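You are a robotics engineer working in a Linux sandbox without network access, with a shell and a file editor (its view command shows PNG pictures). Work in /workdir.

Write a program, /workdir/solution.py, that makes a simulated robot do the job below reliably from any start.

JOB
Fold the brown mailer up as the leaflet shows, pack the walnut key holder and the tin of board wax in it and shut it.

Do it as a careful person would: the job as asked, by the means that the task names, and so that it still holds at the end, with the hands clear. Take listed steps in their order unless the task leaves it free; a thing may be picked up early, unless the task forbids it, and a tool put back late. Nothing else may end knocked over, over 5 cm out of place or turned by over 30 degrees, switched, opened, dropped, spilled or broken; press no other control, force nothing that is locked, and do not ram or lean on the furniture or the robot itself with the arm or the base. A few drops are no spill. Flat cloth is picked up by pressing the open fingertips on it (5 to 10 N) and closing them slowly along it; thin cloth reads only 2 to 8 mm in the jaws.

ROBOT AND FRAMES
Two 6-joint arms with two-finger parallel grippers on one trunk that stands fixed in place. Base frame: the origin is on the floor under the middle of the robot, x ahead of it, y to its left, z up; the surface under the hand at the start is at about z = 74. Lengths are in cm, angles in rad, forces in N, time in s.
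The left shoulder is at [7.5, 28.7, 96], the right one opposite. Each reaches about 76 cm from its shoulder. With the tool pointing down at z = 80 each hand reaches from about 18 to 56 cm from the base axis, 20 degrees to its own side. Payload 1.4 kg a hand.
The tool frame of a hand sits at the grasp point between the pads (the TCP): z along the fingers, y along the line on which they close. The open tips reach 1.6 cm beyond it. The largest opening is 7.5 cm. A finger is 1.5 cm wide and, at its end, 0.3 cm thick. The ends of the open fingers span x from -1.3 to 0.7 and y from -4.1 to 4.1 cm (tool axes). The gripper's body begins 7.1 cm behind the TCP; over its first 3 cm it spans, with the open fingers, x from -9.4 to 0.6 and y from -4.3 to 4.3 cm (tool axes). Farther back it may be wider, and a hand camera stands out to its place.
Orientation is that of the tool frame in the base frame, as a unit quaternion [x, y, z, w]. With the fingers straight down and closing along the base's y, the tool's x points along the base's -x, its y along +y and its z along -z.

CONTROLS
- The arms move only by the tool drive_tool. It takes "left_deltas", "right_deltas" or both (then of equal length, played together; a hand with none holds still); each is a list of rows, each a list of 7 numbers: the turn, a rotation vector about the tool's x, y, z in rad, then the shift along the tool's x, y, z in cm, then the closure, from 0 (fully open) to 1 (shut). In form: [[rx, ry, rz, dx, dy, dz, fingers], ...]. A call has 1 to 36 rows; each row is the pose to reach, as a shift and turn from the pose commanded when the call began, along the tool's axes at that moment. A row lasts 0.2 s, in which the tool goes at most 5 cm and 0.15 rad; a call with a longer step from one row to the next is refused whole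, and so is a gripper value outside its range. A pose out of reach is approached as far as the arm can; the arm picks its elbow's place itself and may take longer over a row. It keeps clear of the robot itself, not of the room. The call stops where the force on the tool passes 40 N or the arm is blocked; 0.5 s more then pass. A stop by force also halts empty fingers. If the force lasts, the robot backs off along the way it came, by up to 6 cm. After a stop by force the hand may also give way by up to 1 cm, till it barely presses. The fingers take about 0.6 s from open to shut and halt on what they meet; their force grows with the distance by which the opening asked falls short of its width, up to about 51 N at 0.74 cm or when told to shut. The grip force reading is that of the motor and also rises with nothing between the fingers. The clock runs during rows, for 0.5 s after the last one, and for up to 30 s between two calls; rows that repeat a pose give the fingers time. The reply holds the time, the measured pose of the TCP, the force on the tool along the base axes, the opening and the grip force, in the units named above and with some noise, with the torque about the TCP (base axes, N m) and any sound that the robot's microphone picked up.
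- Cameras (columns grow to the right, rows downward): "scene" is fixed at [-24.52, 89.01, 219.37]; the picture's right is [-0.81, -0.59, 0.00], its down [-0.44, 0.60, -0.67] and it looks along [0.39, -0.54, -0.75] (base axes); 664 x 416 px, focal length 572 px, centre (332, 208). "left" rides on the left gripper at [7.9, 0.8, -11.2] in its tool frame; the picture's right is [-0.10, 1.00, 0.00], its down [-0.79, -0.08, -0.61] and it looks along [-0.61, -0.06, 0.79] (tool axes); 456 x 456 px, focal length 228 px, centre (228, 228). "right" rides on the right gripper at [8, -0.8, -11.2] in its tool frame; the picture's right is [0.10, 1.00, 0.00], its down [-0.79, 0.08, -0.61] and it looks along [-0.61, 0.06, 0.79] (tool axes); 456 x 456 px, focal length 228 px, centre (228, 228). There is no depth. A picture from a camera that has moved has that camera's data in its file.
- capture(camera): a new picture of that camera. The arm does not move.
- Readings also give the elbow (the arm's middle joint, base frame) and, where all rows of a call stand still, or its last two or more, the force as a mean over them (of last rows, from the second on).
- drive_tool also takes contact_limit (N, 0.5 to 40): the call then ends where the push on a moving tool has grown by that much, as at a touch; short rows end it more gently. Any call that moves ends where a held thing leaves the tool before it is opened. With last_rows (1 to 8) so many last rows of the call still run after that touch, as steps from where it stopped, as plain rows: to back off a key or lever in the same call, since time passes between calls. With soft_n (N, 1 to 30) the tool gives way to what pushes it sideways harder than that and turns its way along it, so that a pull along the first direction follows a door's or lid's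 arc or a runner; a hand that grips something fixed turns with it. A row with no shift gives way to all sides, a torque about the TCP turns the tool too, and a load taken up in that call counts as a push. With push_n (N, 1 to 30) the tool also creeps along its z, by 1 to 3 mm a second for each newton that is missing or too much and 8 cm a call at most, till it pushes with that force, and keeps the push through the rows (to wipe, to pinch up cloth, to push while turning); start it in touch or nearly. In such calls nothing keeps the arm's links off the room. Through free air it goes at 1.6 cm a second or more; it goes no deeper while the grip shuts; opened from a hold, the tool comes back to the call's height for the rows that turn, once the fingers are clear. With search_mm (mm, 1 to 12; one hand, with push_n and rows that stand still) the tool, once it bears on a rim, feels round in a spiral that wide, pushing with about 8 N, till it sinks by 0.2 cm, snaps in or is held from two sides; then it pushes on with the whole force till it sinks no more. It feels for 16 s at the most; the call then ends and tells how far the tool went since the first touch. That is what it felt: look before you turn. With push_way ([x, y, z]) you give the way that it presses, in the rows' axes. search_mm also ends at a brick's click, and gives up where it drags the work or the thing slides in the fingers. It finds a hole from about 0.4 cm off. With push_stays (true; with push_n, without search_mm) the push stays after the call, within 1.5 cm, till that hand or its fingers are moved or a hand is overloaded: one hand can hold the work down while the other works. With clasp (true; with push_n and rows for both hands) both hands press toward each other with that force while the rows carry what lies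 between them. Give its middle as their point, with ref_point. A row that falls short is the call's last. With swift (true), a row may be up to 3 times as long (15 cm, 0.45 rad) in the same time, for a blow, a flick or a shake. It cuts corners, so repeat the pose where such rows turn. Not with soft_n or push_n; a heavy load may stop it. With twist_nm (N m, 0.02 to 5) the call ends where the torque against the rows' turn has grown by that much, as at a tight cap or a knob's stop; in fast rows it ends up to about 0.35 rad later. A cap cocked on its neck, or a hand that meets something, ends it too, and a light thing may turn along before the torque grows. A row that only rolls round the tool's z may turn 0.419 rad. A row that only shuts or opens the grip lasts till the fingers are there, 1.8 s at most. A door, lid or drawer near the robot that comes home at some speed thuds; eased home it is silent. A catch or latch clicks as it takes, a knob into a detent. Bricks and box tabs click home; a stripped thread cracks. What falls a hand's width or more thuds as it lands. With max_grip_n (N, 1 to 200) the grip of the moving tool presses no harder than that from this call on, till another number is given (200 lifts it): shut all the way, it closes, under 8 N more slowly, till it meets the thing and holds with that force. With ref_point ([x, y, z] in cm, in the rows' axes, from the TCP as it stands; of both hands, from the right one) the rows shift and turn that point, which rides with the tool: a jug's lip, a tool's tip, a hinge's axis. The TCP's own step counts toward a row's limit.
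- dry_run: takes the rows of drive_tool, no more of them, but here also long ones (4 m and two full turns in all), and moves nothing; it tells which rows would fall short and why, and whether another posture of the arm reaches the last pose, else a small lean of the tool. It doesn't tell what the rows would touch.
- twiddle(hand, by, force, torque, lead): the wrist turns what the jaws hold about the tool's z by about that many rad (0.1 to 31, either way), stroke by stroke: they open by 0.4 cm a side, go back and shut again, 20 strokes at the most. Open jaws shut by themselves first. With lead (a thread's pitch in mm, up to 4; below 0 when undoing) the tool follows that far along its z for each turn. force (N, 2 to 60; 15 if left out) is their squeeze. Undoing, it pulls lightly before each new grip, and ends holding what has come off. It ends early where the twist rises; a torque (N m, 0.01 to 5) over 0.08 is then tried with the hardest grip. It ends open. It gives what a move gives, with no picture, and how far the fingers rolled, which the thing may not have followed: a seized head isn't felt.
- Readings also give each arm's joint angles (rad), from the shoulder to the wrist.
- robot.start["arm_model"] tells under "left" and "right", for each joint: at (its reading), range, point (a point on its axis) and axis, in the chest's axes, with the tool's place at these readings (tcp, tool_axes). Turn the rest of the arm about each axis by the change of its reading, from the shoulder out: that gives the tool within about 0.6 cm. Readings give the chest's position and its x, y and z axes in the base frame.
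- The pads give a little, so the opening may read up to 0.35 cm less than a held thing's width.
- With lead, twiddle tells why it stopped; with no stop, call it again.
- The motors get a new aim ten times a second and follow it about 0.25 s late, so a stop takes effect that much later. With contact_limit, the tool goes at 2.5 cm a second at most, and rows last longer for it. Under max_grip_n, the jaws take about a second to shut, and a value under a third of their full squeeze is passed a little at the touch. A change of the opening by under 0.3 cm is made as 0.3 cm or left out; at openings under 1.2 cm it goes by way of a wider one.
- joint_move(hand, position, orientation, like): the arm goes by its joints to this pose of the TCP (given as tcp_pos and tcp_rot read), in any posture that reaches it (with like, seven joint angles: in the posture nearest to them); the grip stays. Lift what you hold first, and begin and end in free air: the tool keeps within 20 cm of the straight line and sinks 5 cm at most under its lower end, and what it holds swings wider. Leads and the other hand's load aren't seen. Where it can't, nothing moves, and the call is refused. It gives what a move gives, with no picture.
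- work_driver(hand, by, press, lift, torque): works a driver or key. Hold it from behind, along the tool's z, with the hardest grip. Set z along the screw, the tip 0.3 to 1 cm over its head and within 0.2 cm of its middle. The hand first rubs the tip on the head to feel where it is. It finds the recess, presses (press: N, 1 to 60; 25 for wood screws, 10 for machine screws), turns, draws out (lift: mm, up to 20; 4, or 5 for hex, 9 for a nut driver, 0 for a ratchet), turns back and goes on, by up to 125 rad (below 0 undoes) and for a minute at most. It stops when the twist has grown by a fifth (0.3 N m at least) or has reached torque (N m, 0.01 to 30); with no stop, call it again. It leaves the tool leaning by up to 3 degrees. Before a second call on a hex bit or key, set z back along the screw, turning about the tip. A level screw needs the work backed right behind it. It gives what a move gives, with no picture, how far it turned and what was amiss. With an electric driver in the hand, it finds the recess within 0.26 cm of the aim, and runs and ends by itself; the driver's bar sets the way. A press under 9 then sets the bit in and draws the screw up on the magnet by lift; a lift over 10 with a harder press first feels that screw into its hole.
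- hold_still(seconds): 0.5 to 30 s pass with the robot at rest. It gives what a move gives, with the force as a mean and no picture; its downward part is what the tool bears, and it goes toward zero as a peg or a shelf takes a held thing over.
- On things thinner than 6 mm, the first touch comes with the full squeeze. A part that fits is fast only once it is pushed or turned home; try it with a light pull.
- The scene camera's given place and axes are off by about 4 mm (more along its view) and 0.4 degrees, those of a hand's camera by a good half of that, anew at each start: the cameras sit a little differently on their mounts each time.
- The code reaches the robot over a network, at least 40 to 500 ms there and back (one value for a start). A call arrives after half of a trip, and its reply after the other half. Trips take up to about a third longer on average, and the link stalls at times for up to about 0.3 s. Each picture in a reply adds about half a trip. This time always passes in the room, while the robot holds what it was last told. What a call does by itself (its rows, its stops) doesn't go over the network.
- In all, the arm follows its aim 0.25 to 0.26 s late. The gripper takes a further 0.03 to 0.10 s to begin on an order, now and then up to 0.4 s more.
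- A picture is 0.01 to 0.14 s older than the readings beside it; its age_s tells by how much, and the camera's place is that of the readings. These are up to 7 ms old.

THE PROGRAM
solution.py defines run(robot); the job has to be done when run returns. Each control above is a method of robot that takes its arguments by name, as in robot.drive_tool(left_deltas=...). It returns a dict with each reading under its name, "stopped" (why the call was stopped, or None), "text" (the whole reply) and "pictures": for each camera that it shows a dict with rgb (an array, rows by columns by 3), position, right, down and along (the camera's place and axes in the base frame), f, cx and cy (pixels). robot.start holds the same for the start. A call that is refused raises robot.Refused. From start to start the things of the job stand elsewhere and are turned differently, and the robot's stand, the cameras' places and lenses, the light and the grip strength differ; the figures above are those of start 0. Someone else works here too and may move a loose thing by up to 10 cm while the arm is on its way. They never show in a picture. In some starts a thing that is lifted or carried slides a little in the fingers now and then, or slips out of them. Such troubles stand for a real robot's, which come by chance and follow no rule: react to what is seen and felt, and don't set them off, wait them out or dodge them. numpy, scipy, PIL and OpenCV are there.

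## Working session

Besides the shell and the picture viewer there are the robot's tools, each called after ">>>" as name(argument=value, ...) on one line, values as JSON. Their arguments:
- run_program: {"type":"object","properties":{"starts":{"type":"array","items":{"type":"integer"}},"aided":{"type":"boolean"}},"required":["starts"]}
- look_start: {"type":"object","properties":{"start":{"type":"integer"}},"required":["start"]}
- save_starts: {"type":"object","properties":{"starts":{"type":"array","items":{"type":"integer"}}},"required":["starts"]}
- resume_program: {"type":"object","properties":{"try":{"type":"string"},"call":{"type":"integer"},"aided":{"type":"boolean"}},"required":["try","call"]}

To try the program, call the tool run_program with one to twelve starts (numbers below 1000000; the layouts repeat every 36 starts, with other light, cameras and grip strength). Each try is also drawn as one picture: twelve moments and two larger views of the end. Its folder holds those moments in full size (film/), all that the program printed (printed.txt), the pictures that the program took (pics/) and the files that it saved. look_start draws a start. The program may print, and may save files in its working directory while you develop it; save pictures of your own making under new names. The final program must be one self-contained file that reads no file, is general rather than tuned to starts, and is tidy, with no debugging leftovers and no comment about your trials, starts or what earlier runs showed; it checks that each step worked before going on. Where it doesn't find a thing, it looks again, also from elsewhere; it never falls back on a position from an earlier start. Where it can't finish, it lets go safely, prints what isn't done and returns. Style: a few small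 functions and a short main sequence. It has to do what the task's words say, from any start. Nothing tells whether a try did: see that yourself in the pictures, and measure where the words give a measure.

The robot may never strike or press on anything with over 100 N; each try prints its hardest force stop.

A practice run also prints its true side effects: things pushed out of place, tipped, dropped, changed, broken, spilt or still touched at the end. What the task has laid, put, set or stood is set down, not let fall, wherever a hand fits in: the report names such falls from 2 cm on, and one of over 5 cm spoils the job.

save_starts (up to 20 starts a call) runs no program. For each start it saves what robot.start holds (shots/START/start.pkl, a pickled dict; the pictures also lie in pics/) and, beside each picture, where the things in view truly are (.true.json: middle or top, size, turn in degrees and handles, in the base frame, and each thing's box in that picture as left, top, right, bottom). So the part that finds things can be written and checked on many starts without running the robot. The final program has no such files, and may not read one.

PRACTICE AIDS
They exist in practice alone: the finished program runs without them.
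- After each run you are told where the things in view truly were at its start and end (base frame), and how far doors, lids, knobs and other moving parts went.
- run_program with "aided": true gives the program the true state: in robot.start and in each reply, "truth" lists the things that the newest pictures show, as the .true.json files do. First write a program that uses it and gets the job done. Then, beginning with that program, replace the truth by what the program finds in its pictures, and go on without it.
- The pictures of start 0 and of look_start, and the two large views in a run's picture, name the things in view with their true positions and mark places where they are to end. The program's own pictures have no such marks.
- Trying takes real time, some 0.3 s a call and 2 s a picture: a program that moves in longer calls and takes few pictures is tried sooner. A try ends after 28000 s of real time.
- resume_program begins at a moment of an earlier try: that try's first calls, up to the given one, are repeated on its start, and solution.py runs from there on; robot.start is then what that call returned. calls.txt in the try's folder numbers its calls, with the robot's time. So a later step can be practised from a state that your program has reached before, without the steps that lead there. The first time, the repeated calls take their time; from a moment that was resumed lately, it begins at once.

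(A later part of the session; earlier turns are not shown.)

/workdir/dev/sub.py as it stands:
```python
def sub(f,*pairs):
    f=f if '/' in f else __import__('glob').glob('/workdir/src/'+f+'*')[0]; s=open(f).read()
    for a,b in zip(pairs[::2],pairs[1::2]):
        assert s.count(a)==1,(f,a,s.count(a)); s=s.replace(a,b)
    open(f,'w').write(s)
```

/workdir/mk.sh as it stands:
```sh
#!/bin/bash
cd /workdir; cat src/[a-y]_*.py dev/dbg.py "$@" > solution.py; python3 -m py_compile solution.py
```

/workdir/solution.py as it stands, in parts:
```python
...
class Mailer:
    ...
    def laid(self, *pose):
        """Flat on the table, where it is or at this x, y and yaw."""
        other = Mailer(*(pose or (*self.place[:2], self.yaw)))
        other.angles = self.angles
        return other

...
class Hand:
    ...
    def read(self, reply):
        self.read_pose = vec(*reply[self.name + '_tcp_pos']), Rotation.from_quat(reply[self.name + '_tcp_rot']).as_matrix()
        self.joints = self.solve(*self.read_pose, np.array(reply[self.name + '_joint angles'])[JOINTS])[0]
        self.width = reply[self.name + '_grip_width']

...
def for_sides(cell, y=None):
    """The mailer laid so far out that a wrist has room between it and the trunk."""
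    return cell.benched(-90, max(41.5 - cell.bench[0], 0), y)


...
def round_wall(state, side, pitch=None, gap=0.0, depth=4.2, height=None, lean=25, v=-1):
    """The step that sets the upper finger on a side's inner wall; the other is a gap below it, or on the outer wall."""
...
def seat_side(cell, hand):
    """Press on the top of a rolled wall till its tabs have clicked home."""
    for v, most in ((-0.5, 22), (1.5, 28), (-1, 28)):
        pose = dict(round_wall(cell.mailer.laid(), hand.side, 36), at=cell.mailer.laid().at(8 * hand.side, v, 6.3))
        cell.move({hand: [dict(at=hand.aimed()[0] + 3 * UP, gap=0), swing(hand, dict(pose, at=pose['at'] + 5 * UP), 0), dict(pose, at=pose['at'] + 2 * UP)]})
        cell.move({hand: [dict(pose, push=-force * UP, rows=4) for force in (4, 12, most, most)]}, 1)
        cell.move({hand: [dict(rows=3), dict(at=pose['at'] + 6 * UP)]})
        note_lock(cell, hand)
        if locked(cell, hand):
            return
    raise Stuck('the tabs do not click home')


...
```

```bash
cd /workdir && cat src/f_*.py src/j_*.py src/z_*.py dev/dbg.py
```

```text
FOLD_GIVES = 17  # degrees that a crease bends without keeping any of it
FOLD_SPRING = 0.0175  # N cm per degree, for each cm of a crease


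def rest_angle(cell, bent):
    return cell.keeps * (bent - FOLD_GIVES)


def bend_for(cell, rest):
    return FOLD_GIVES + rest / cell.keeps


def sweep(first, last, step=10):
    return first + (last - first) * shares(abs(last - first) / step)


def face_grip(panel, side, u, v, heading, camera):
    """A hold on a panel by its faces, given as for the right side of the flat mailer.

    The fingertips lie at u, v and point along the heading; the camera stands at +90 or -90 degrees to it."""
    mirror = vec(side, 1, 1)
    return panel, vec(u, v, 0) * mirror, axes(bearing(heading) * mirror, bearing(heading + camera) * mirror)


def hold_pose(mailer, hold):
    spin, shift = mailer.frame(hold[0])
    return dict(at=spin @ hold[1] + shift, tool=spin @ hold[2], point=TIP)


def backed(pose, distance):
    return dict(pose, at=pose['at'] - distance * pose['tool'][:, 2])


def swing(hand, pose, gap):
    """A step by the joints to a pose."""
    joints = hand.posture(pose['at'], pose['tool'], pose.get('point', TIP))
    if joints is None:
        raise Stuck(f'the {hand.name} hand does not reach {np.round(pose["at"], 1)}')
    return dict(joints=joints, point=pose.get('point', TIP), gap=gap)


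def lookout(hand, target, azimuth=105, elevation=38, distance=42):
    """A step to a pose at the hand's own side from which its camera sees the target clear of the fingers."""
    azimuth *= -hand.side
    tool = axes(-bearing(azimuth, elevation + 15), bearing(azimuth))
    return swing(hand, dict(at=target + distance * bearing(azimuth, elevation), tool=tool, point=hand.mount[0]), 7.5)


def stand_by(cell, *hands):
    cell.move({hand: [lookout(hand, cell.mailer.at(0, 0, 3))] for hand in hands})


def shut(cell, hand, panel, **doubts):
    """Close the fingers on a panel and note how they hold it."""
    cell.move({hand: [dict(gap=0, point=TIP, rows=4)]}, max_grip_n=200)
    if hand.width < 0.12:
        raise Stuck(f'the {hand.name} hand missed the {panel}')
    cell.look(**{'creases': {panel: 5}, **doubts})
    note_hold(cell, hand, panel)


def note_hold(cell, hand, panel):
    (spin, shift), (at, tool) = cell.mailer.frame(panel), hand.pose(TIP)
    spot, facing = spin.T @ (at - shift) * (1, 1, 0) + WALL / 2 * (panel[0] == 'outer') * UP, spin.T @ tool * vec(1, 1, 0)[:, None]
    hand.hold = panel, spot, axes(facing[:, 2], facing[:, 0])


def fork(cell, hand, hold, gap=3.5, run_up=5.0):
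    """Bring the open fingers round a panel."""
    pose = hold_pose(cell.mailer, hold)
    cell.move({hand: [swing(hand, dict(pose, at=backed(pose, run_up + 1)['at'] + 3 * UP), gap), backed(pose, run_up)]}, max_grip_n=200)
    cell.look(creases={hold[0]: 2})
    cell.move({hand: [hold_pose(cell.mailer, hold)]}, 1.5)
    cell.settle(hand, 1, 0.2)


def take(cell, hand, hold):
    fork(cell, hand, hold)
    shut(cell, hand, hold[0])


def carry(cell, states, press=0.0, spot=None):
    """Move what the hands hold as it moves through these states, pressing down at the fingers or at a spot of the floor."""

    def step(hand, state):
        pose = hold_pose(state, hand.hold)
        at = state.at(*spot, 0) if spot else pose['at']
        return dict(pose, at=at, point=TIP + (at - pose['at']) @ pose['tool'], push=-press * UP)

    cell.move({hand: [step(hand, state) for state in states] for hand in cell.hands.values() if hand.hold}, 2.0)
    cell.mailer = states[-1].moved()


def let_go(cell, hand, gap=3.5, back=7.0, rise=0.0):
    at, tool = hand.pose(TIP)
    hand.hold = None
    cell.move({hand: [dict(at=at, tool=tool, point=TIP, rows=2), dict(gap=gap, rows=3), dict(at=at - back * tool[:, 2] + rise * UP)]}, 2.0)
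    hand.trim = np.zeros(6)


def between(first, last):
    """States of the mailer that lead from one to another."""
    spin, bend = rotvec(last.axes @ first.axes.T), last.angles - first.angles
    states = []
    for k in shares(max(np.linalg.norm(spin) / 0.15, np.abs(bend).max() / 10)):
        states.append(first.moved((last.place - first.place) * k, rot(spin * k)))
        states[-1].angles = first.angles + bend * k
    return states


def set_down(cell, goal):
    """Carry the mailer, just off the table, to a place on it."""
    lifted = cell.mailer.moved(1.5 * UP)
    carry(cell, [lifted] + between(lifted, goal.moved(1.5 * UP)) + [goal])


def slanted(mailer, side, azimuth, lean, roll=0):
    """A tool that leans from the vertical toward the azimuth (as for the right side), its camera on that side too."""
    mirror = vec(side, 1, 1)
    return mailer.axes @ axes(-bearing(azimuth, 90 - lean) * mirror, bearing(azimuth, -lean) * mirror) @ turn(UP, side * roll)


def behind_panel(cell, state, panel, spot, tool, length, rest):
    """The step that sets the shut fingertips on a panel's outer face and bears its crease's spring."""
    normal, (point, axis) = state.frame(panel)[0][:, 2], state.hinge(panel)
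    touch = state.on(panel, *spot, 0)
    force = length * FOLD_SPRING * max(state[panel] - max(rest, rest_angle(cell, state[panel])), 0) / np.linalg.norm(np.cross(axis, touch - point))
    return dict(at=touch - normal * (CARD / 2 + np.abs(normal @ tool) @ (0.6, 0.3, 0)), tool=tool, point=TIP, push=force * normal)


def approach(cell, hand, pose, gap, distance=8, aside=0):
    """Swing to a place back from a pose, and go in along the fingers."""
    far = backed(pose, distance)
    cell.move({hand: [swing(hand, dict(far, at=far['at'] + cell.mailer.way(2 * hand.side, -aside, 1)), gap), far, backed(pose, 2)]}, max_grip_n=200)


def press_home(cell, hand, step, way, most=22):
    """Press harder till the fingertips have come as far along the way as the step asks."""
    for _ in range(3):
        miss = step['at'] - hand.pose()[0]
        if miss @ way < 0.25 or np.linalg.norm(hand.push) > most:
            break
        cell.move({hand: [dict(push=hand.push + 3.5 * miss * min(1, 2 / np.linalg.norm(miss)), rows=2)]})


def push_over(cell, hand, panel, length, way, goal, limit=165, others={}):
    """Bend a crease with the shut fingertips, so far that it comes to rest near the goal.

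    The way gives, for some angles of the crease, the spot to push on and the tool's slant, as for the right side."""
    most = min(bend_for(cell, goal), limit)
    for _ in range(4):
        start, rest = cell.mailer, cell.mailer[panel]

        def step(angle):
            u, v, *slant = [np.interp(angle, list(way), part) for part in zip(*way.values())]
            return behind_panel(cell, start.bent(panel, angle), panel, (hand.side * u, v), slanted(start, hand.side, *slant), length, rest)

        if rest > goal - 7:
            return
        sprung = max(rest, rest_angle(cell, most))
        approach(cell, hand, step(rest - 26), 0, aside=8 * (PANELS[panel][1][1] >= 0 and PANELS[panel][0] != 'front'))
        there, back = [step(a) for a in sweep(rest - 36, most)], [step(a) for a in sweep(most, sprung - 15, 20)]
        cell.move({hand: there}, 1.5)
        press_home(cell, hand, there[-1], start.bent(panel, most).frame(panel)[0][:, 2])
        cell.move({hand: back + [backed(back[-1], 7)]}, 1.5)
        cell.mailer = start.bent(panel, (rest + 2 * sprung) / 3)
        cell.look(0.3, 1.5, creases={PANELS[panel][0]: 7, panel: max((sprung - rest) / 3, 7), **others})
        cell.note('rest')
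        most = min(most + np.clip((goal - cell.mailer[panel]) / cell.keeps, 0, 15), limit + 12)
    if cell.mailer[panel] < goal - 12:
        raise Stuck(f'the {panel} does not stay bent')
def survey(cell):
    """Find the blank, learn the arms' errors from several views of it, and choose a working place with room."""
    cell.move({hand: [overview(hand, 28, 28)] for hand in cell.hands.values()})
    views = [cell.picture(camera) for camera in (*cell.hands, 'scene')]
    for view in views[:2]:
        cell.find_fingertips(view)
    cell.search(views)
    cell.note('found')
    middle = np.clip(cell.mailer.at(0, 3, 0)[1], -4, 12)
    for x, y, z, yaw, lean in ((36, 20, 94, 0, 20), (35, 14, 86, 50, 25), (39, 16, 88, -45, 30), (30, 18, 84, 0, 10)):
        cell.move({hand: [dict(at=vec(x, middle - hand.side * y, z), tool=turn((0, -1, 0), lean) @ turn((hand.side, 0, 0), 0.6 * lean) @ upright(180 + hand.side * yaw, 0))]
                   for hand in cell.hands.values()})
        views += cell.look(0.1, 0.3, 0.02)
        for view in views[-2:]:
            if view.camera != 'scene':
                cell.find_fingertips(view)
    for view in views:
        view.eye, view.axes, _ = view.locate()
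    cell.table = TableMap(views, cell.mailer)
    x = max(40, cell.table.edge + 10.5)
    cell.bench = vec(x, next((y for y in range(8, 18, 2) if cell.table.room_at(x + 7, y - 8) > 21), 18))
    for item in cell.wares.values():
        any(map(item.spotted, views))


def withdraw(cell, doubts):
    """Set down and let go of whatever is held, draw both hands back and see how the mailer lies."""
    for hand in cell.hands.values():
        with suppress(Stuck):
            if hand.load:
                put(cell, hand, hand.load.origin)
            elif hand.hold:
                carry(cell, between(cell.mailer, cell.mailer.laid()))
    for hand in cell.hands.values():
        at = hand.pose(TIP)[0]
        with suppress(Stuck):
            if hand.hold or at[2] < TABLE + 10 or np.linalg.norm(at - cell.mailer.at(0, 3, 12)) < 15:
                let_go(cell, hand, hand.width + 3 if hand.hold else hand.gap)
    stand_by(cell, *cell.hands.values())
    for hand in cell.hands.values():
        if hand.adrift:
            cell.anchor(hand)
    cell.mailer = cell.mailer.laid()
    wings = {('wing', side): 9 for side in (1, -1) if cell.mailer['lid'] < 25}
    cell.look(1.5, 5, 0.1, {'back': 3, 'lid': 3, **wings, **doubts})


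def steps_left(cell):
    """The steps that the mailer still calls for, in their order: the function, its hand and the creases that it bends."""
    mailer, loose = cell.mailer, [hand for hand in cell.hands.values() if not locked(cell, hand)]
    if max(mailer[ear, side] for ear, side in product(('front ear', 'back ear'), (1, -1))) < 45:
        if mailer['front'] < 8:
            yield from ((park, hand, []) for hand, item in cell.wares.items() if item.place is None or in_the_way(cell, item))
        if mailer['front'] < 55:
            yield fold_front, cell.left, ['front']
        if mailer['back'] < 62:
            yield fold_back, cell.left, ['back', ('back ear', -1), 'front']
        if mailer['front'] < 84:
            yield stand_front, cell.right, ['front']
    for hand in loose:
        ears = [('back ear', hand.side), ('front ear', hand.side)]
        if min(mailer[ear] for ear in ears) < 66:
            yield turn_ears_in, hand, ears
    yield from ((fold_side, hand, [('outer', hand.side), ('top', hand.side), ('inner', hand.side), 'back']) for hand in loose)
    yield from ((pack, hand, []) for hand, item in cell.wares.items() if not item.packed)
    if mailer['lid'] < 25:
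        yield from ((fold_wing, hand, [('wing', hand.side), 'lid']) for hand in (cell.right, cell.left) if mailer['wing', hand.side] < 70)
        if mailer['tuck'] < 35:
            yield fold_tuck, cell.left, ['tuck', 'lid']
    if mailer['lid'] < 68:
        yield shut_lid, cell.left, ['lid']
    if mailer['lid'] < 87:
        yield press_lid, cell.left, ['lid']


def title(step, hand):
    return f'{step.__name__.replace("_", " ")} ({hand.name} hand)'


def attempt(cell, step, hand, creases):
    """Try a step. Whatever comes of it, end with the hands clear and the mailer seen."""
    doubt = 7
    try:
        step(cell, hand)
    except (Stuck, cell.robot.Refused) as trouble:
        doubt = 30
        cell.told(trouble)
        print(f'{title(step, hand)}: {trouble}')
    for _ in range(3):
        with suppress(Stuck, cell.robot.Refused):
            return withdraw(cell, dict.fromkeys(creases, doubt))
        doubt = 30
    raise Stuck('the mailer is lost from sight')


def work(cell):
    tries = Counter()
    while step := next(steps_left(cell), None):
        tries[step[:2]] += 1
        if tries[step[:2]] > 4:
            raise Stuck(f'{title(*step[:2])} fails')
        attempt(cell, *step)


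def run(robot):
    cell = Cell(robot)
    try:
        survey(cell)
        work(cell)
        print('The mailer is folded, packed and shut.')
    except (Stuck, robot.Refused) as trouble:
        with suppress(Stuck, robot.Refused):
            withdraw(cell, {})
        print(f'Not done, as {trouble}. Left to do:', ', '.join(title(*step[:2]) for step in steps_left(cell)))
import pickle,builtins
NOTES=[]
def print(*a):
    line=' '.join(map(str,a))
    if ' hand): ' in line and 'TROUBLE' not in line: return
    NOTES.append(line)
    if 'DRY' in globals() or 'LOUD' in globals(): builtins.print(line)
    elif 'TROUBLE' in line or 'DONE' in line: builtins.print(line[:170])
np.set_printoptions(precision=2, suppress=True, linewidth=200)
DOWN=axes([0,0,-1],[-1,0,0])
class Log:
    def __init__(s,robot): s.r=robot; s.start=robot.start; s.Refused=robot.Refused; s.L=[('start',{},robot.start)]; s.T={}; s.n=0; s.take(robot.start)
    def take(s,r):
        for t in r.get('truth',[]): s.T[t['name']]=t
    def __getattr__(s,n):
        def f(**k):
            r=getattr(s.r,n)(**k); s.n+=1; r['n']=s.n; s.L.append((n,k,r))
            if n=='capture': s.take(r)
            else: [print('   SOUND',s.n,l[:150]) for l in r['text'].split('\n') if re.search('sound|hear|click|thud',l.lower())]
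            return r
        return f
    def note(s,*a): s.L.append(('note',a,None))
    def save(s): open('notes.txt','w').write('\n'.join(NOTES)+'\n'); pickle.dump(s.L,open('log.pkl','wb')); pickle.dump(CK,open('ck.pkl','wb')); pickle.dump(FITS,open('fits.pkl','wb')); pickle.dump(LOOKS,open('looks.pkl','wb'))
def tname(n):
    if n=='floor': return 'brown mailer'
    if isinstance(n,str): return 'brown mailer '+dict(front='front wall',back='back wall',lid='lid',tuck='tuck flap')[n]
    return 'brown mailer '+('right ' if n[1]>0 else 'left ')+{'outer':'outer wall','top':'wall top','inner':'inner wall','wing':'lid wing'}.get(n[0],n[0])
def short(n): return n if isinstance(n,str) else ('R' if n[1]>0 else 'L')+''.join(w[0] for w in n[0].split())
def true_angles(T): return np.array([0]+[T.get(tname(n),{}).get('now',0) for n in NAMES[1:]])
def true_mailer(T):
    t=T['brown mailer']; m=Mailer(*t['centre'][:2],t['yaw']); m.angles=true_angles(T); return m
def angs(a): return ' '.join(f'{short(n)}={x:.0f}' for n,x in zip(NAMES,a) if abs(x)>1)
def yaw_of(m): return np.degrees(np.arctan2(m.axes[1,0],m.axes[0,0]))
def note(c,tag,h=None):
    m=c.mailer; T=c.robot.T; t=T.get('brown mailer',dict(centre=[0,0,74],yaw=0,tilt=0)); ta=true_angles(T)
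    s=f"[{c.robot.n}] {tag}: {(m.place-[0,0,74]).round(1)} {m.yaw:.0f} t{np.degrees(np.arccos(m.axes[2,2].clip(-1,1))):.0f} true {(np.array(t['centre'])-[0,0,74]).round(1)} {t['yaw']:.0f} t{t['tilt']} q{getattr(c,'verdict',vec(0,0)).astype(int)} "
    s+=' '.join(f'{short(n)}={x:.0f}/{y:.0f}' for n,x,y in zip(NAMES,m.angles,ta) if abs(x-y)>6 or abs(y)>15 and abs(y-90)>4 and n[0] not in('top','inner'))
    if h: s+=f" | tip {(m.axes.T@(h.pose(TIP)[0]-m.place)).round(1)} F {(m.axes.T@h.force()).round(0)} w {h.width}"
    print(s)
Cell.note=note
SEE=False
def see(c,tag,h,cams=None):
    if 'DRY' in globals() or not SEE: return
    for n in cams or [h.name]: c.picture(n)
    T=c.robot.T; a=true_angles(T); m=c.mailer.laid(); t=T['brown mailer']
    print(f"[{c.robot.n}] {tag}",' '.join(f'{short(n)}={y:.0f}' for n,y in zip(NAMES,a) if abs(y)>3 and (isinstance(n,str) or n[1]==h.side)),'w',h.width,'tip',(m.axes.T@(h.pose(TIP)[0]-m.place)).round(1),'F',(m.axes.T@h.force()).round(0),t['centre'],t['yaw'])
Cell.see=see
def told(c,what,item=None):
    if item: print('  ',what,item,item.place[:2].round(1),round(item.yaw),[(t['centre'],t['yaw']) for n,t in c.robot.T.items() if item.name in n])
    else:
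        import traceback; print(f'[{c.robot.n}] TROUBLE',str(what)[:150],[f'{f.name}:{f.lineno}' for f in traceback.extract_tb(what.__traceback__)][1:])
Cell.told=told
CK={}; FITS=[]; RESUME=None
def freeze(o): return {k:None if k=='load' else v for k,v in vars(o).items()}
def ck(c,name):
    d={k:v for k,v in vars(c).items() if k not in('robot','hands','left','right','mailer','wares','table')}
    CK[name]=(c.robot.n,pickle.dumps(dict(cell=d,mailer=c.mailer and freeze(c.mailer),left=freeze(c.left),right=freeze(c.right),T={n:{k:v for k,v in t.items() if k in('centre','yaw','tilt','now')} for n,t in c.robot.T.items()},
        wares=[{k:v for k,v in vars(it).items() if k!='coloured'} for it in c.wares.values()],table=c.table and (c.table.edge,c.table.room[::10,::10].clip(0,40).astype(np.uint8)))))
def thaw(cls,d): o=cls.__new__(cls); vars(o).update(d); return o
_fit=Cell.fit
def _logfit(c,views,*a,**k):
    before=copy.copy(c.mailer); r=_fit(c,views,*a,**k)
    FITS.append(dict(n=c.robot.n,before=freeze(before),after=freeze(c.mailer),views=[(v.n,v.camera,v.eye,v.axes) for v in views],T=dict(c.robot.T),r=r)); return r
Cell.fit=_logfit
LOOKS=[]; _look=Cell.look
def _loglook(c,*a,**k):
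    import sys; ck(c,'_'); LOOKS.append((*CK.pop('_'),a,k,sys._getframe(1).f_code.co_name,sys._getframe(2).f_code.co_name)); return _look(c,*a,**k)
Cell.look=_loglook
def revive(d,robot):
    d=pickle.loads(d); c=thaw(Cell,d['cell']); c.robot=robot; robot.T=d['T']; c.mailer=thaw(Mailer,d['mailer']); c.left,c.right=thaw(Hand,d['left']),thaw(Hand,d['right']); c.hands=dict(left=c.left,right=c.right)
    c.wares=dict(zip(c.hands.values(),wares())); [vars(it).update(v) for it,v in zip(c.wares.values(),d['wares'])]
    c.table=d['table'] and thaw(TableMap,dict(edge=d['table'][0],room=cv2.resize(d['table'][1].astype(np.float32),TOP_VIEW.shape[1::-1])))
    [vars(h).setdefault(k,0) for h in c.hands.values() for k in("adrift",)]; vars(c).setdefault('fast',[]); vars(c).setdefault('clicked',False)
    [c.fasten(*[(n,h.side) for n in('outer','top','inner','front ear','back ear')]) for h in c.hands.values() if vars(h).pop('clicks',0)]; return c
_pic=Cell.picture
def _logpic(c,cam): v=_pic(c,cam); v.n=c.robot.n; return v
Cell.picture=_logpic
_attempt=attempt; UNTIL=None
class Enough(Exception): pass
def attempt(c,step,hand,creases):
    name=step.__name__+'_'+hand.name[0]
    if UNTIL and name.startswith(UNTIL): raise Enough
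    _attempt(c,step,hand,creases); c.note('== '+name)
    while name in CK: name+='+'
    ck(c,name)
def run(robot):
    robot=Log(robot)
    try:
        if RESUME:
            import base64,zlib; name,robot.n,d=pickle.loads(zlib.decompress(base64.b85decode(RESUME))); c=revive(d,robot)
        else:
            c=Cell(robot); survey(c); c.note('== survey'); print('edge',round(c.table.edge,1),'bench',c.bench); [it.place is None or c.told('at',it) for it in c.wares.values()]; ck(c,'survey')
        work(c); print('DONE')
    except Enough: pass
    except Stuck as e:
        c.told(e)
        if 'DRY' not in globals(): [c.picture(n) for n in('left','right','scene')]; c.note('end')
    finally: robot.save()
```

```bash
cd /workdir && cat src/h_*.py src/i_*.py src/c_w*.py
```

```text
def upright(azimuth, lean):
    """A tool that points down, with its camera toward the azimuth and leaning that way."""
    return axes(-bearing(azimuth, 90 - lean), bearing(azimuth))


def overview(hand, x, y):
    """A step to a pose from which the hand's camera sees the table ahead of x, and y out to its own side."""
    return swing(hand, dict(at=vec(x, -hand.side * y, TABLE + 21), tool=upright(180 + 20 * hand.side, 14)), 7.5)


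def find(cell, hand, item):
    """Look for an item on the table at the hand's side and, once that stands, in the mailer."""
    steps = [overview(hand, x, y) for x, y in ((28, 32), (38, 44), (28, 52), (24, 22), (42, 24), (28, 40))]
    if locked(cell, hand):
        steps.insert(2, lookout(hand, cell.mailer.place, 110, 70, 35))
    for step in steps:
        cell.move({hand: [step]}, max_grip_n=200)
        if item.spotted(cell.picture(hand.name)) or item.spotted(cell.picture('scene')):
            return
    raise Stuck(f'the {item} is not to be seen')


def grasp_pose(hand, item):
    """The first grasp across an item that the hand reaches clear of the trunk, and how far it leans."""
    azimuths = range(180, 320, 15) if item.round else (item.yaw, item.yaw + 180)
    for slack in (0.04, 0.25):
        for lean, azimuth in product(item.leans, azimuths):
            pose = dict(at=item.place + 0.6 * UP, tool=upright(azimuth, lean), point=(0, 0, 1.3))
            if all(hand.fits(pose['at'] + height * UP, pose['tool'], slack + height / 60) for height in (0, 5, 10)):
                return pose, lean
    raise Stuck(f'the {item} is out of reach')


def pick(cell, hand, item):
    """Look at an item from just above, grip it and lift it a little. The tool's point then lies under it."""
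    for _ in range(4):
        hover = grasp_pose(hand, item)[0]
        cell.move({hand: [swing(hand, dict(hover, at=hover['at'] + 10 * UP), 7.5), dict(at=hover['at'] + 6 * UP)]}, max_grip_n=200)
        cell.settle(hand, 1, 0.2)
        if not item.spotted(cell.picture(hand.name)):
            find(cell, hand, item)
            continue
        pose, lean = grasp_pose(hand, item)
        cell.told('seen', item)
        if np.linalg.norm(pose['at'] - hover['at']) < 3 and np.linalg.norm(rotvec(pose['tool'] @ hover['tool'].T)) < 0.4:
            cell.move({hand: [dict(pose, at=pose['at'] + 2.5 * UP)]}, 1.5)
            cell.settle(hand, 1, 0.15)
            cell.move({hand: [pose]}, 0.7)
            cell.move({hand: [dict(gap=0, rows=6)]}, max_grip_n=25)
            at, tool = hand.pose()
            item.origin = item.place
            convey(cell, hand, item, [dict(point=hand.point - tool.T @ UP * (at[2] - TABLE), at=vec(*at[:2], TABLE + 2))], 1.5)
            return lean
    raise Stuck(f'the {item} is not found again')


def convey(cell, hand, item, steps, speed=3.0):
    """Move with an item in the fingers, and check that it is still there."""
    cell.move({hand: steps}, speed)
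    hand.load = item if abs(hand.width - item.width) < 0.6 else None
    if not hand.load:
        item.place = None
        raise Stuck(f'the {item} is not in the {hand.name} hand')


def put(cell, hand, rest, shove=0.0):
    """Lower the hand's load till it stands, slide it on by the shove, and let go."""
    item = hand.load
    convey(cell, hand, item, [dict(at=rest), dict(push=-2 * UP, rows=2), dict(at=rest + shove, rows=3)], 1)
    (at, tool), hand.load, item.place = hand.aimed(), None, rest + shove
    cell.move({hand: [dict(gap=item.width + 1.2, rows=4), dict(at=at - 11 * tool[:, 2])]}, 1.5, max_grip_n=200)
    hand.trim = np.zeros(6)


def in_the_way(cell, item):
    """Whether an item lies where the blank sweeps as it is slid and folded."""
    goal = cell.bench + (6, 2)
    middles = vec(goal, (cell.bench[0], MIDDLE), (goal + cell.mailer.at(0, 5, 0)[:2]) / 2)
    return item.origin is None and np.linalg.norm(item.place[:2] - middles, axis=1).min() < 28 + item.size[0] / 2


def park(cell, hand):
    """Move the hand's item out to its side."""
    item = cell.wares[hand]
    if item.place is None:
        return find(cell, hand, item)
    lean = pick(cell, hand, item)
    x, y = max(35 + (lean - item.leans[0]) / 3, cell.table.edge + 8), MIDDLE - 40 if item.round else cell.bench[1] + 40
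    spot = cell.table.nearest_free((max(x, 34), MIDDLE - 30 * hand.side) if locked(cell, hand) else (x, y), 2 + item.size[0] / 2)
    convey(cell, hand, item, [dict(at=spot + 2.5 * UP, tool=upright(180 + 40 * item.round, lean))])
    cell.settle(hand, 1, 0.2)
    put(cell, hand, spot)
    item.yaw = 0


def pack(cell, hand):
    """Set the key holder along the back wall, or the tin before it, clear of where the tuck and the wings come down."""
    item = cell.wares[hand]
    bring(cell, hand, cell.benched(-90, y=MIDDLE))
    if item.place is None:
        find(cell, hand, item)
    item.packed = panel_at((item.place - cell.mailer.place) @ cell.mailer.axes) == 0
    if item.packed:
        return
    if grasp_pose(hand, item)[1] != item.leans[0]:
        park(cell, hand)
    lean, mailer = pick(cell, hand, item), cell.mailer
    v, shove = (-2.5, 0.9) if item.round else (3.0, 0)
    tool = upright(mailer.yaw - 90, lean) if item.round else turn(mailer.way(1, 0, 0), 17) @ upright(mailer.yaw + 180, lean)
    convey(cell, hand, item, [dict(at=mailer.at(22 * hand.side, -4, 3.5), tool=upright(180 + 30 * hand.side, lean))])
    cell.look()
    convey(cell, hand, item, [dict(at=cell.mailer.at(20 * hand.side, -5, 9.5)), dict(at=cell.mailer.at(10 * hand.side, -6, 9.5), tool=tool), dict(at=cell.mailer.at(0, -3, 9.5))])
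    cell.look()
    rest = cell.mailer.at(0, v, CARD / 2 + abs(tool[2, 1]) * item.width / 2)
    convey(cell, hand, item, [dict(at=rest + cell.mailer.way(0, -v / 6, 6.5))], 1.5)
    cell.settle(hand, 1, 0.15)
    put(cell, hand, rest, cell.mailer.way(0, shove, 0))
    item.packed = True
def from_above(cell, hold):
    """A hold on the open lid, made steeper where that leans back out of the arm's reach."""
    return *hold[:2], turn((1, 0, 0), max(-0.7 * cell.mailer['lid'] - 2, 0)) @ hold[2]


def fold_wing(cell, hand):
    """Push a wing round with one finger while the other goes behind the lid, and squeeze the two together."""
    holder = cell.other(hand)
    bring(cell, holder, cell.mailer.laid(min(cell.bench[0], 40.5 + cell.mailer['lid'] / 6), 2, -90 - 20 * hand.side), 1.5)
    take(cell, holder, from_above(cell, face_grip('lid', holder.side, 4.5, 21.8, -130, 90)))
    lean = cell.mailer['lid']
    carry(cell, between(cell.mailer, cell.mailer.bent('lid', max(lean, 0))), 4)
    cell.look(1, 3, 0.2, {'lid': 5})
    cell.note('clamped', holder)
    side, wing, start = hand.side, ('wing', hand.side), cell.mailer

    def step(angle):
        azimuth, state = np.interp(angle, (90, 180), (38, 0)), start.bent(wing, angle)
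        touch, gap = state.on(wing, 12.7 * side, 19.2, -CARD / 2), np.interp(angle, (30, 90, 180), (3, 6, 0.6))
        if angle >= 90:
            gap = 8.3 * np.cos(np.radians(angle / 2))
        across = state.way(*bearing(azimuth - 90) * (side, 1, 1))
        return dict(at=touch - across * gap / 2, tool=slanted(state, side, azimuth, 50), point=TIP, gap=gap, rows=2)

    approach(cell, hand, step(-30), 3, 6)
    cell.move({hand: [step(a) for a in sweep(-30, 175)] + [dict(gap=0, rows=3)]}, 1.5)
    caught = 1.5 * CARD < hand.width < 4 * CARD
    cell.move({hand: [step(a) for a in sweep(175, 90, 20)] + [dict(gap=7.5, rows=2), backed(dict(step(90), gap=7.5), 9)]}, 1.5)
    if not caught:
        raise Stuck(f'the {hand.name} hand missed the wing')
    cell.mailer = start.bent(wing, rest_angle(cell, 178))
    stand_by(cell, hand)
    carry(cell, [cell.mailer.bent('lid', lean)])
    let_go(cell, holder, back=10)


def fold_tuck(cell, hand, most=112):
    """Grip the tuck and bend it, with the lid leaning back so that the hand needn't go low."""
    hold_front(cell, cell.right, 140)
    bear_down(cell, cell.benched(-85, y=MIDDLE))
    take(cell, hand, from_above(cell, face_grip('tuck', hand.side, 1.5, 26, -130, 90)))
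    start, rest = cell.mailer, rest_angle(cell, most)
    bent = start.bent('tuck', most).bent('lid', -17)
    carry(cell, between(start, bent))
    cell.see('bent', hand)
    carry(cell, between(bent, start.bent('tuck', rest).bent('lid', 0)))
    let_go(cell, hand)
    stand_by(cell, hand)
    bear_down(cell, cell.benched(-102, y=9))


def round_tuck(state, side, panel, pitch, gap=7.5):
    """The step that sets one finger on the tuck or on the lid, the other lying a gap away across their crease."""
    across, out = state.way(0, np.cos(np.radians(pitch)), np.sin(np.radians(pitch))), state.way(side, 0, 0)
    tool = axes(side * np.cross(across, out) - 0.6 * out, out)
    at, finger = (state.on('tuck', -side, 26.9, -0.3), -1) if panel == 'tuck' else (state.on('lid', -side, 21.2, -CARD / 2), 1)
    return dict(at=at, tool=tool, point=TIP + vec(0.5, finger * np.sign(across @ tool[:, 1]) * gap / 2, 0), gap=gap, rows=2)


def lower_lid(cell, hand):
    """Press down on the tuck till the lid is half shut, with the wings going in."""
    start = cell.mailer.bent('tuck', min(cell.mailer['tuck'], rest_angle(cell, 120)))
    states = [start.bent('tuck', start['tuck'] - 15)] + [start.bent('tuck', start['tuck'] + 10).bent('lid', a) for a in sweep(start['lid'] - 8, 48)]
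    steps = [round_tuck(state, hand.side, 'tuck', np.interp(state['lid'], (0, 50), (8, 0))) for state in states]
    cell.move({hand: [swing(hand, backed(steps[0], 4), 7.5)] + steps}, 1.5, max_grip_n=200)
    cell.mailer = states[-1]
    cell.look(1, 3, creases={'lid': 8, 'tuck': 8})


def stop_behind(cell, hand):
    """Set the shut fingers against the back wall, so that the box can't slide away."""
    pose = dict(at=cell.mailer.at(2.5 * hand.side, 6.7, 3.5), tool=slanted(cell.mailer, hand.side, 8, 42, 80), point=TIP)
    approach(cell, hand, dict(pose, at=pose['at'] + cell.mailer.way(0, 1.5, 0)), 0, 10)
    cell.move({hand: [pose]}, 1)


def tuck_in(cell, hand):
    """Bend the tuck between the fingers till it points behind the front wall, and take the lid down with it."""
    stop, rest = cell.other(hand), cell.mailer['tuck'] - 10

    def step(state, stiffness):
        pose = round_tuck(state, hand.side, 'tuck', state['lid'] + state['tuck'] / 2 - 92, 0.5 + 6.6 * np.cos(np.radians(state['tuck'] / 2)))
        return dict(pose, push=stiffness * (state['tuck'] - rest) * state.frame('tuck')[0][:, 2])

    def bend(lid, tuck, stiffness):
        states = between(cell.mailer, cell.mailer.bent('lid', lid).bent('tuck', tuck))
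        cell.move({hand: [step(state, stiffness) for state in states], stop: [dict(push=cell.mailer.way(0, (rest - tuck) / 30, 0), rows=2 * len(states))]}, 1.5)
        cell.mailer = states[-1]
        cell.see('bend', hand)

    stiffness = 0.055  # N per degree
    bend(46, 85, stiffness)
    for lid in (48, 52, 52):
        bend(lid, 116, stiffness)
        cell.look(1, 4, creases={'lid': 10, 'tuck': 15})
        cell.note('bent', hand)
        if cell.mailer['lid'] < 32:
            raise Stuck('the finger has slipped off the tuck')
        if lid > 50 and cell.mailer['tuck'] > 108:
            break
        stiffness += max(108 - cell.mailer['tuck'], 0) / 1000
    bend(70, 114, 0.7 * stiffness)


def shut_lid(cell, hand):
    stop = cell.other(hand)
    if cell.mailer['lid'] < 25:
        bring(cell, stop, cell.benched(-102, y=9), 2.5)
    lower_lid(cell, hand)
    cell.note('lowered', hand)
    stop_behind(cell, stop)
    tuck_in(cell, hand)
    start, behind = cell.mailer, stop.aimed()[0] + cell.mailer.way(0, 2, 0)
    cell.move({hand: [dict(round_tuck(start.bent('lid', 76), hand.side, 'lid', 30, 4.5), push=-2 * UP, rows=6)],
               stop: [dict(rows=6), dict(at=behind), dict(at=behind + start.way(10 * stop.side, 0, 7))]}, 1.5)
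    stand_by(cell, stop)
    cell.mailer = start.bent('lid', 66).bent('tuck', 103)
    cell.look(1, 3, creases={'lid': 18})
    cell.note('held', hand)
    if cell.mailer['lid'] < 45:
        raise Stuck('the finger has slipped off the tuck')
    cell.move({hand: [dict(round_tuck(cell.mailer.bent('lid', a), hand.side, 'lid', 26, 4.5), push=-2 * UP) for a in sweep(76, 90, 5)]}, 1.5)
    cell.move({hand: [dict(push=-force * UP, rows=4) for force in (5, 10)]})
    cell.move({hand: [dict(rows=3), dict(at=hand.aimed()[0] + 1.5 * UP, rows=5), dict(at=hand.aimed()[0] + 8 * UP)]})
    stand_by(cell, hand)
    cell.mailer = cell.mailer.bent('lid', 74)
    cell.look(1, 3, creases={'lid': 14})
    if cell.mailer['lid'] < 68:
        cell.mailer = cell.mailer.bent('tuck', 50)
        raise Stuck('the tuck has not gone in')


def press_lid(cell, hand):
    """Press a nearly shut lid home."""
    pose = dict(at=cell.mailer.at(0, -3.5, 6.45), tool=slanted(cell.mailer, hand.side, 0, 30), point=TIP)
    approach(cell, hand, dict(pose, at=pose['at'] + 3 * UP), 0, 5)
    cell.move({hand: [dict(pose, push=-force * UP, rows=5) for force in (2, 8, 14)]}, 0.7)
    cell.move({hand: [dict(rows=3), dict(at=pose['at'] + 8 * UP)]})
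CELL_SIZE = 0.2
TOP_VIEW = np.stack(np.meshgrid(np.arange(12, 80, CELL_SIZE), np.arange(-70, 80, CELL_SIZE), TABLE), -1)[:, :, 0]


class TableMap:
    """The table's near edge, and how far each place is from the other edges and from what stands on the table."""

    def __init__(self, views, blank):
        tan = np.array([view.sample(view.tan, view.project(TOP_VIEW)[0]) for view in views])
        top = (np.sum(tan < 0.2, 0) > 0.15 * np.sum(~np.isnan(tan), 0)) | (panel_at((TOP_VIEW - blank.place) @ blank.axes) >= 0)
        self.edge = TOP_VIEW[0, np.argmax(top.mean(0) > 0.45), 0]
        top = cv2.morphologyEx(np.uint8(top | (TOP_VIEW[..., 0] < self.edge + 2)), cv2.MORPH_CLOSE, np.ones((41, 41)))
        self.room = cv2.distanceTransform(top, cv2.DIST_L2, 5) * CELL_SIZE

    def room_at(self, x, y):
        return self.room[tuple(np.int32((vec(x, y) - TOP_VIEW[0, 0, :2]) / CELL_SIZE)[::-1])]

    def nearest_free(self, wish, room):
        """The place nearest to the wish that has this much room around it."""
        cost = np.linalg.norm(TOP_VIEW[..., :2] - wish, axis=2) + 5 * (room - np.minimum(self.room, TOP_VIEW[..., 0] - self.edge)).clip(0)
        return TOP_VIEW[np.unravel_index(cost.argmin(), cost.shape)]


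class Item:
    """A thing to be packed, and where it was seen.

    The hand takes it across its width at one of the leans, of which the first suits the packing.
    It is known by a patch of this size, at this level over the table, that passes the test for its colour."""

    def __init__(self, name, width, leans, size, level, coloured):
        self.name, self.width, self.leans, self.size, self.level, self.coloured = name, width, leans, vec(*size), level, coloured
        self.round, self.place, self.origin, self.yaw, self.packed = size[0] == size[1], None, None, 0.0, False

    def __str__(self):
        return self.name

    def spotted(self, view):
        """Take the item's place from the view, if that shows all of it. Where it was last seen, glare may hide its colour."""
        red, green, blue = np.moveaxis(np.log(view.rgb + 4), 2, 0)
        table, pixels = red - blue <= np.percentile(red - blue, 20), view.project(TOP_VIEW + self.level * UP)[0]
        warm, pink, light = (view.sample(part - np.median(part[table]), pixels) for part in (red - blue, red + blue - 2 * green, green))
        own, glare = self.coloured(warm, pink), (np.abs(warm - 0.3) < 0.16) & (light > 0)
        return self.outlined(own) or self.place is not None and self.outlined(own | glare & (np.linalg.norm(TOP_VIEW - self.place, axis=2) < self.size[0] / 2 + 3))

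    def outlined(self, mask):
        mask = cv2.morphologyEx(cv2.morphologyEx(np.uint8(mask), cv2.MORPH_CLOSE, np.ones((7, 7))), cv2.MORPH_OPEN, np.ones((5, 5)))
        for outline in sorted(cv2.findContours(mask, cv2.RETR_EXTERNAL, cv2.CHAIN_APPROX_NONE)[0], key=cv2.contourArea, reverse=True):
            middle, sides, yaw = cv2.minAreaRect(TOP_VIEW[outline[:, 0, 1], outline[:, 0, 0], :2].astype(np.float32))
            excess = np.sort(sides)[::-1] - self.size
            if np.all((excess > -0.7) & (excess < 2.3)) and cv2.contourArea(outline) * CELL_SIZE ** 2 > 0.65 * np.prod(sides):
                self.place, self.yaw = vec(*middle, TABLE), yaw + 90 * (sides[0] < sides[1])
                return True
        return False


def wares():
    """The key holder by its red-brown wood, and the tin by its green label."""
    return (Item('key holder', 4.2, (10, 22, 34, -8, -22), (12, 4.2), 0.9, lambda warm, pink: (warm > 0.35) & (pink > 0.03)),
            Item('tin', 5.4, (22, 0, -15), (4.7, 4.7), 1.8, lambda warm, pink: (warm < 0.55) & (pink < -0.2)))
```

```bash
cd /workdir && ls runs | tail -8; cat dev/nt.sh dev/d.sh dev/all.sh; grep -n "stood\|TROUBLE\|squeezed\|== fold_side\|raised\|tilted" runs/108_start2/notes.txt runs/108_start4/notes.txt | cut -c1-260
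```

```text
106_start6
107_start26
108_start0
108_start2
108_start3
108_start4
108_start7
108_start8
#!/bin/bash
# nt.sh RUN lo hi : notes between calls
awk -F'[][]' -v lo=$2 -v hi=$3 '/^\[/{n=$2} n>=lo && n<=hi' $(ls -d /workdir/runs/$1* | head -1)/notes.txt | cut -c1-${4:-230}
#!/bin/bash
cd /workdir; python3 dev/dry.py ${1:-9} | grep -v '^   !! . card[^,]*$' | cut -c1-200 | sed 's/\(== [a-z_]*\).*/\1/' | tr '\n' '~' | sed 's/~==/ ==/g' | tr '~' '\n'
#!/bin/bash
cd /workdir; for b in "$@"; do echo $b; done | xargs -P2 -I{} sh -c 'python3 dev/dry.py {} > /tmp/d_{}.txt 2>&1'
for b in "$@"; do echo "$b $(grep '^edge' /tmp/d_$b.txt) $(grep -o '== park_.' /tmp/d_$b.txt | cut -c9 | tr -d '\n') | $(grep '!!' /tmp/d_$b.txt | python3 -c "
import sys,re
W={}
for l in sys.stdin:
    st='/'.join(re.findall(r' (\w+):\d+',l)[:2])
    for k,v in re.findall(r'(arms|. body|. stand|. table) (-?[\d.]+)',l): W[st+':'+k]=min(W.get(st+':'+k,9),float(v))
print(', '.join(f'{k} {v}' for k,v in W.items() if v<(.7 if 'stand' in k[-6:] else -.35)))")"; grep 'TROUBLE\|Error' /tmp/d_$b.txt | head -1 | cut -c1-190; done
runs/108_start2/notes.txt:9:[58] raised: [43.9  8.1  0.2] -58 t0 true [44.   8.3  0.1] -58 t0 q[667  86] front=47/47 | tip [-3.4 -7.4  3.7] F [ 1.  7. -4.] w 4.05
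runs/108_start2/notes.txt:30:[230] tilted: [41.7  8.2  1.6] -91 t9 true [41.8  8.6  1.6] -91 t9 q[431  65] Lfe=81/81 Lbe=85/85
runs/108_start2/notes.txt:31:[234] raised: [41.7  8.3  0.2] -91 t0 true [41.8  8.7  0.2] -91 t0 q[108  28] Lfe=82/81 Lbe=84/85 Lo=15/17 | tip [-20.4  -1.2   3.9] F [ 2.  0. -0.] w 0.0
runs/108_start2/notes.txt:32:[239] stood: [40.5  7.1  0.2] -82 t0 true [40.2  6.9  0.3] -81 t1 q[333 105] back=80/80 Rbe=88/98 Lo=76/76 | tip [-13.    2.    5.8] F [ 2.  0. -1.] w 7.28
runs/108_start2/notes.txt:34:[247] squeezed: [40.1  6.5  0.2] -81 t1 true [40.1  6.7  0.2] -80 t0 q[110  14] Lt=90/82 Li=90/97 | tip [-9.6 -0.3  9.4] F [-1. -2.  3.] w 3.95
runs/108_start2/notes.txt:35:[249] TROUBLE left hand out of reach, approached as far as the arm can: row 12 (row 12: the arm would meet the robot's body; short by 1.0 cm and 0.035 rad) ['fold_side:1374', 'seat_side:1336', 'move:658']
runs/108_start2/notes.txt:36:[256] == fold_side_l: [39.8  6.2  0.1] -80 t1 true [40.1  6.7  0.1] -80 t0 q[359  28] Rbe=88/85
runs/108_start2/notes.txt:37:[271] tilted: [41.4  8.   1.6] -91 t9 true [41.4  8.3  1.7] -91 t9 q[128  16] Rbe=87/85
runs/108_start2/notes.txt:38:[275] raised: [41.2  7.7  0.3] -91 t1 true [41.4  8.2  0.3] -90 t1 q[88 15] Rbe=87/85 Ro=16/16 | tip [20.3 -0.8  3.5] F [-2.  1. -1.] w 0.0
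runs/108_start2/notes.txt:39:[278] stood: [41.3  8.   0.2] -90 t0 true [41.5  8.5  0.2] -90 t0 q[114  10] Ro=82/85 | tip [12.4 -1.3  5.7] F [-4.  2. -1.] w 7.28
runs/108_start2/notes.txt:41:[287] squeezed: [41.5  8.5  0.1] -88 t0 true [41.7  9.   0.1] -88 t0 q[159  10]  | tip [ 9.6 -1.7  9. ] F [ 1. -2.  2.] w 3.95
runs/108_start2/notes.txt:42:[298] == fold_side_r: [41.5  8.6  0.1] -88 t1 true [41.7  9.   0.1] -88 t0 q[378  17] 
runs/108_start4/notes.txt:12:[77] raised: [44.9  8.8  0.3] -54 t0 true [45.5  8.9  0.1] -54 t0 q[552  73] front=50/50 | tip [-3.4 -7.1  3.9] F [ 2.  8. -5.] w 4.01
runs/108_start4/notes.txt:34:[256] tilted: [41.6  8.3  1.8] -90 t10 true [42.1  8.5  1.7] -90 t9 q[142  11] Rfe=83/83 Lfe=78/82
runs/108_start4/notes.txt:35:[260] raised: [41.6  8.5  0.3] -91 t1 true [42.1  8.7  0.3] -90 t1 q[99  7] Rfe=83/83 Lfe=78/82 Lo=17/16 | tip [-20.3  -1.2   3.7] F [ 1. -0. -0.] w 0.0
runs/108_start4/notes.txt:36:[265] stood: [40.4  7.3  0.4] -82 t1 true [40.7  7.5  0.3] -81 t1 q[374   8] back=80/80 Rfe=83/83 Rbe=90/97 Lfe=77/88 Lo=79/78 | tip [-13.1   2.2   5.3] F [ 3.  1. -1.] w 7.27
runs/108_start4/notes.txt:38:[274] squeezed: [40.2  6.9  0.3] -81 t0 true [40.6  7.   0.2] -81 t1 q[120   2] Rfe=83/83 Lt=90/82 Li=90/97 | tip [-9.7 -0.8  8.9] F [ 0.  0. -1.] w 3.99
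runs/108_start4/notes.txt:39:[276] TROUBLE left hand out of reach, approached as far as the arm can: row 15 (row 15: the arm would meet the robot's body; short by 0.4 cm and 0.017 rad) ['fold_side:1374', 'seat_side:1336', 'move:658']
runs/108_start4/notes.txt:40:[284] == fold_side_l: [40.3  6.9  0.1] -82 t0 true [40.7  7.   0.1] -81 t0 q[397  15] Rfe=83/83
runs/108_start4/notes.txt:41:[299] tilted: [41.5  8.5  1.8] -91 t10 true [41.8  8.7  1.8] -90 t10 q[132   6] Rfe=83/83
runs/108_start4/notes.txt:42:[303] raised: [41.6  8.2  0.3] -90 t1 true [41.8  8.5  0.5] -90 t2 q[85 23] Rfe=83/83 | tip [20.3 -1.   3.3] F [-1. -0. -1.] w 0.0
runs/108_start4/notes.txt:43:[306] stood: [41.6  8.3  0.3] -90 t1 true [41.9  8.5  0.4] -90 t1 q[116  22] Ro=84/85 | tip [12.3 -1.1  5.1] F [-2.  1. -0.] w 7.27
runs/108_start4/notes.txt:44:[317] squeezed: [42.1  9.2  0. ] -88 t1 true [42.3  9.5  0.2] -88 t0 q[280  52] Rfe=83/90 Rt=90/71 Ri=89/104 | tip [ 9.2 -1.7  9.6] F [ 1. -2.  3.] w 4.05
runs/108_start4/notes.txt:45:[326] TROUBLE the tabs do not click home ['fold_side:1374', 'seat_side:1341']
runs/108_start4/notes.txt:46:[332] == fold_side_r: [42.1  9.6  0.2] -88 t0 true [42.5  9.7  0.1] -88 t0 q[378  54] Rfe=83/86 Ro=48/51 Rt=104/52 Ri=83/62
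runs/108_start4/notes.txt:47:[347] stood: [41.5  8.1  0.2] -90 t0 true [41.9  8.4  0.2] -89 t0 q[148  23] Ro=84/74 Ri=53/62 | tip [ 9.  -1.   6.3] F [-2.  1. -1.] w 7.49
runs/108_start4/notes.txt:49:[355] squeezed: [41.7  8.4  0.2] -89 t0 true [42.   8.6  0.1] -89 t0 q[144  10] Rt=90/83 Ri=90/97 | tip [ 9.6 -1.3  9.1] F [ 1. -3.  4.] w 3.96
runs/108_start4/notes.txt:50:[364] == fold_side_r: [41.6  8.7  0.1] -89 t0 true [42.1  8.7  0.1] -88 t0 q[408  12] 
```

```bash
cd /workdir && python3 - <<'E'
exec(open('dev/sub.py').read())
sub('g_', "pose = dict(round_wall(cell.mailer.laid(), hand.side, 36), at=", "pose = dict(round_wall(for_sides(cell), hand.side, 36), at=")
E
cat src/b_*.py; ./mk.sh exp/g1.py; grep -c RESUME solution.py; cat exp/g1.py | cut -c1-100; dev/all.sh 9 11
```

```text
# The mailer, laid flat: u to the right, v toward the lid, from the middle of its floor.
def both_sides(half):
    return half + [(-u, v) for u, v in half[::-1]]


def flat_panels():
    """name: (parent, a point of the crease, the way from the crease into the panel, outline)"""
    notch = [(np.sin(a), -12.2 + np.cos(a)) for a in np.radians([15, 45, 70, 90])]
    panels = {
        'floor': (None, None, None, both_sides([(9.82, -5.9), (9.82, 5.9)])),
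        'front': ('floor', (0, -5.9), (0, -1), both_sides(notch + [(9.48, -12.2), (9.48, -5.9)])),
        'back': ('floor', (0, 5.9), (0, 1), both_sides([(9.48, 5.9), (9.48, 12.19)])),
        'lid': ('back', (0, 12.19), (0, 1), both_sides([(8.68, 12.19), (8.68, 23.64)])),
        'tuck': ('lid', (0, 23.64), (0, 1), both_sides([(8.33, 23.64), (8.33, 27.4), (7.65, 28.7), (6.3, 29.25)])),
    }
    ear = [(9.48, 6.25), (14.6, 6.25), (15.0, 6.65), (15.0, 10.45), (12.5, 11.77), (9.48, 12.0)]
    tabs = [(22.9, -4), (23.15, -4), (23.15, -2), (22.9, -2), (22.9, 2), (23.15, 2), (23.15, 4), (22.9, 4)]
    sided = {
        'front ear': ('front', 9.48, [(u, -v) for u, v in ear]),
        'back ear': ('back', 9.48, ear),
        'outer': ('floor', 9.82, [(9.82, -6.03), (16.13, -6.03), (16.13, 6.03), (9.82, 6.03)]),
        'top': ('outer', 16.13, [(16.13, -5.6), (16.8, -5.6), (16.8, 5.6), (16.13, 5.6)]),
        'inner': ('top', 16.8, [(16.8, -5.6), (22.9, -5.35)] + tabs + [(22.9, 5.35), (16.8, 5.6)]),
        'wing': ('lid', 8.68, [(8.68, 12.35), (10.6, 13.1), (12.6, 14.85), (14.15, 17.2), (14.15, 20.95), (8.68, 22.95)]),
    }
    for side in (1, -1):
        for name, (parent, crease, outline) in sided.items():
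            parent = parent if parent in panels else (parent, side)
            panels[name, side] = (parent, (side * crease, 0), (side, 0), [(side * u, v) for u, v in outline])
    return panels


PANELS = flat_panels()
NAMES = list(PANELS)
SLOTS = [[(s * u, c + v) for u, v in ((8.97, -1.2), (8.97, 1.2), (9.33, 1.2), (9.33, -1.2))] for s in (1, -1) for c in (3, -3)]
GRID, GRID_CORNER = 20, vec(-25, -14)


def panel_map():
    grid = np.full((45 * GRID, 50 * GRID), -1, np.int32)
    for index, outline in [(i, p[3]) for i, p in enumerate(PANELS.values())] + [(-1, s) for s in SLOTS]:
        cv2.fillPoly(grid, [np.int32((outline - GRID_CORNER) * GRID * 16)], index, shift=4)
    return grid


PANEL_MAP = panel_map()


def panel_at(flat):
    cell = np.clip(np.round((flat[..., :2] - GRID_CORNER) * GRID), 0, vec(*PANEL_MAP.shape[::-1]) - 1).astype(int)
    return PANEL_MAP[cell[..., 1], cell[..., 0]]


def edge_samples(step=0.4):
    """Points along all panels' outlines: panel, flat place, outward normal, and whether on a crease."""
    rows = []
    for index, outline in [(i, p[3]) for i, p in enumerate(PANELS.values())] + [(0, s) for s in SLOTS]:
        for a, b in zip(np.array(outline), np.roll(outline, -1, 0)):
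            count = int(np.linalg.norm(b - a) / step)
            for k in range(count):
                point, normal = a + (b - a) * (k + 0.5) / count, unit(b - a)[::-1] * (1, -1)
                if panel_at(point + 0.1 * normal) == index:
                    normal = -normal
                beyond = panel_at(point + 0.1 * normal)
                if beyond < index:
                    rows.append((index, *point, 0, *normal, 0, beyond >= 0))
    rows = np.array(rows)
    return rows[:, 0].astype(int), rows[:, 1:4], rows[:, 4:7], rows[:, 7] > 0


EDGE_PANEL, EDGE_POINT, EDGE_NORMAL, EDGE_CREASE = edge_samples()


def panel_poses(angles):
    """Each panel's turn and shift from flat, in the floor's frame, at these crease angles (degrees)."""
    turns, shifts = [np.eye(3)], [np.zeros(3)]
    for (parent, point, way, _), angle in list(zip(PANELS.values(), angles))[1:]:
        i, point, bend = NAMES.index(parent), vec(*point, 0), turn(np.cross(vec(*way, 0), UP), angle)
        turns.append(turns[i] @ bend)
        shifts.append(shifts[i] + turns[i] @ (point - bend @ point))
    return np.array(turns), np.array(shifts)


def first_hit(poses, eye, rays):
    """The panel that each ray meets first (-1: none), and how many ray lengths away."""
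    turns, shifts = poses
    origin = np.einsum('pji,pj->pi', turns, eye - shifts)[:, None]
    way = np.einsum('pji,nj->pni', turns, rays)
    reach = -origin[..., 2] / np.where(np.abs(way[..., 2]) < 1e-9, 1e-9, way[..., 2])
    hit = (panel_at(origin + way * reach[..., None]) == np.arange(len(turns))[:, None]) & (reach > 0)
    reach = np.where(hit, reach, np.inf)
    return np.where(hit.any(0), reach.argmin(0), -1), reach.min(0)


3
9 edge 32 bench [42.5  8. ] l | 
11 edge 17 bench [40. 12.] lr | 
```

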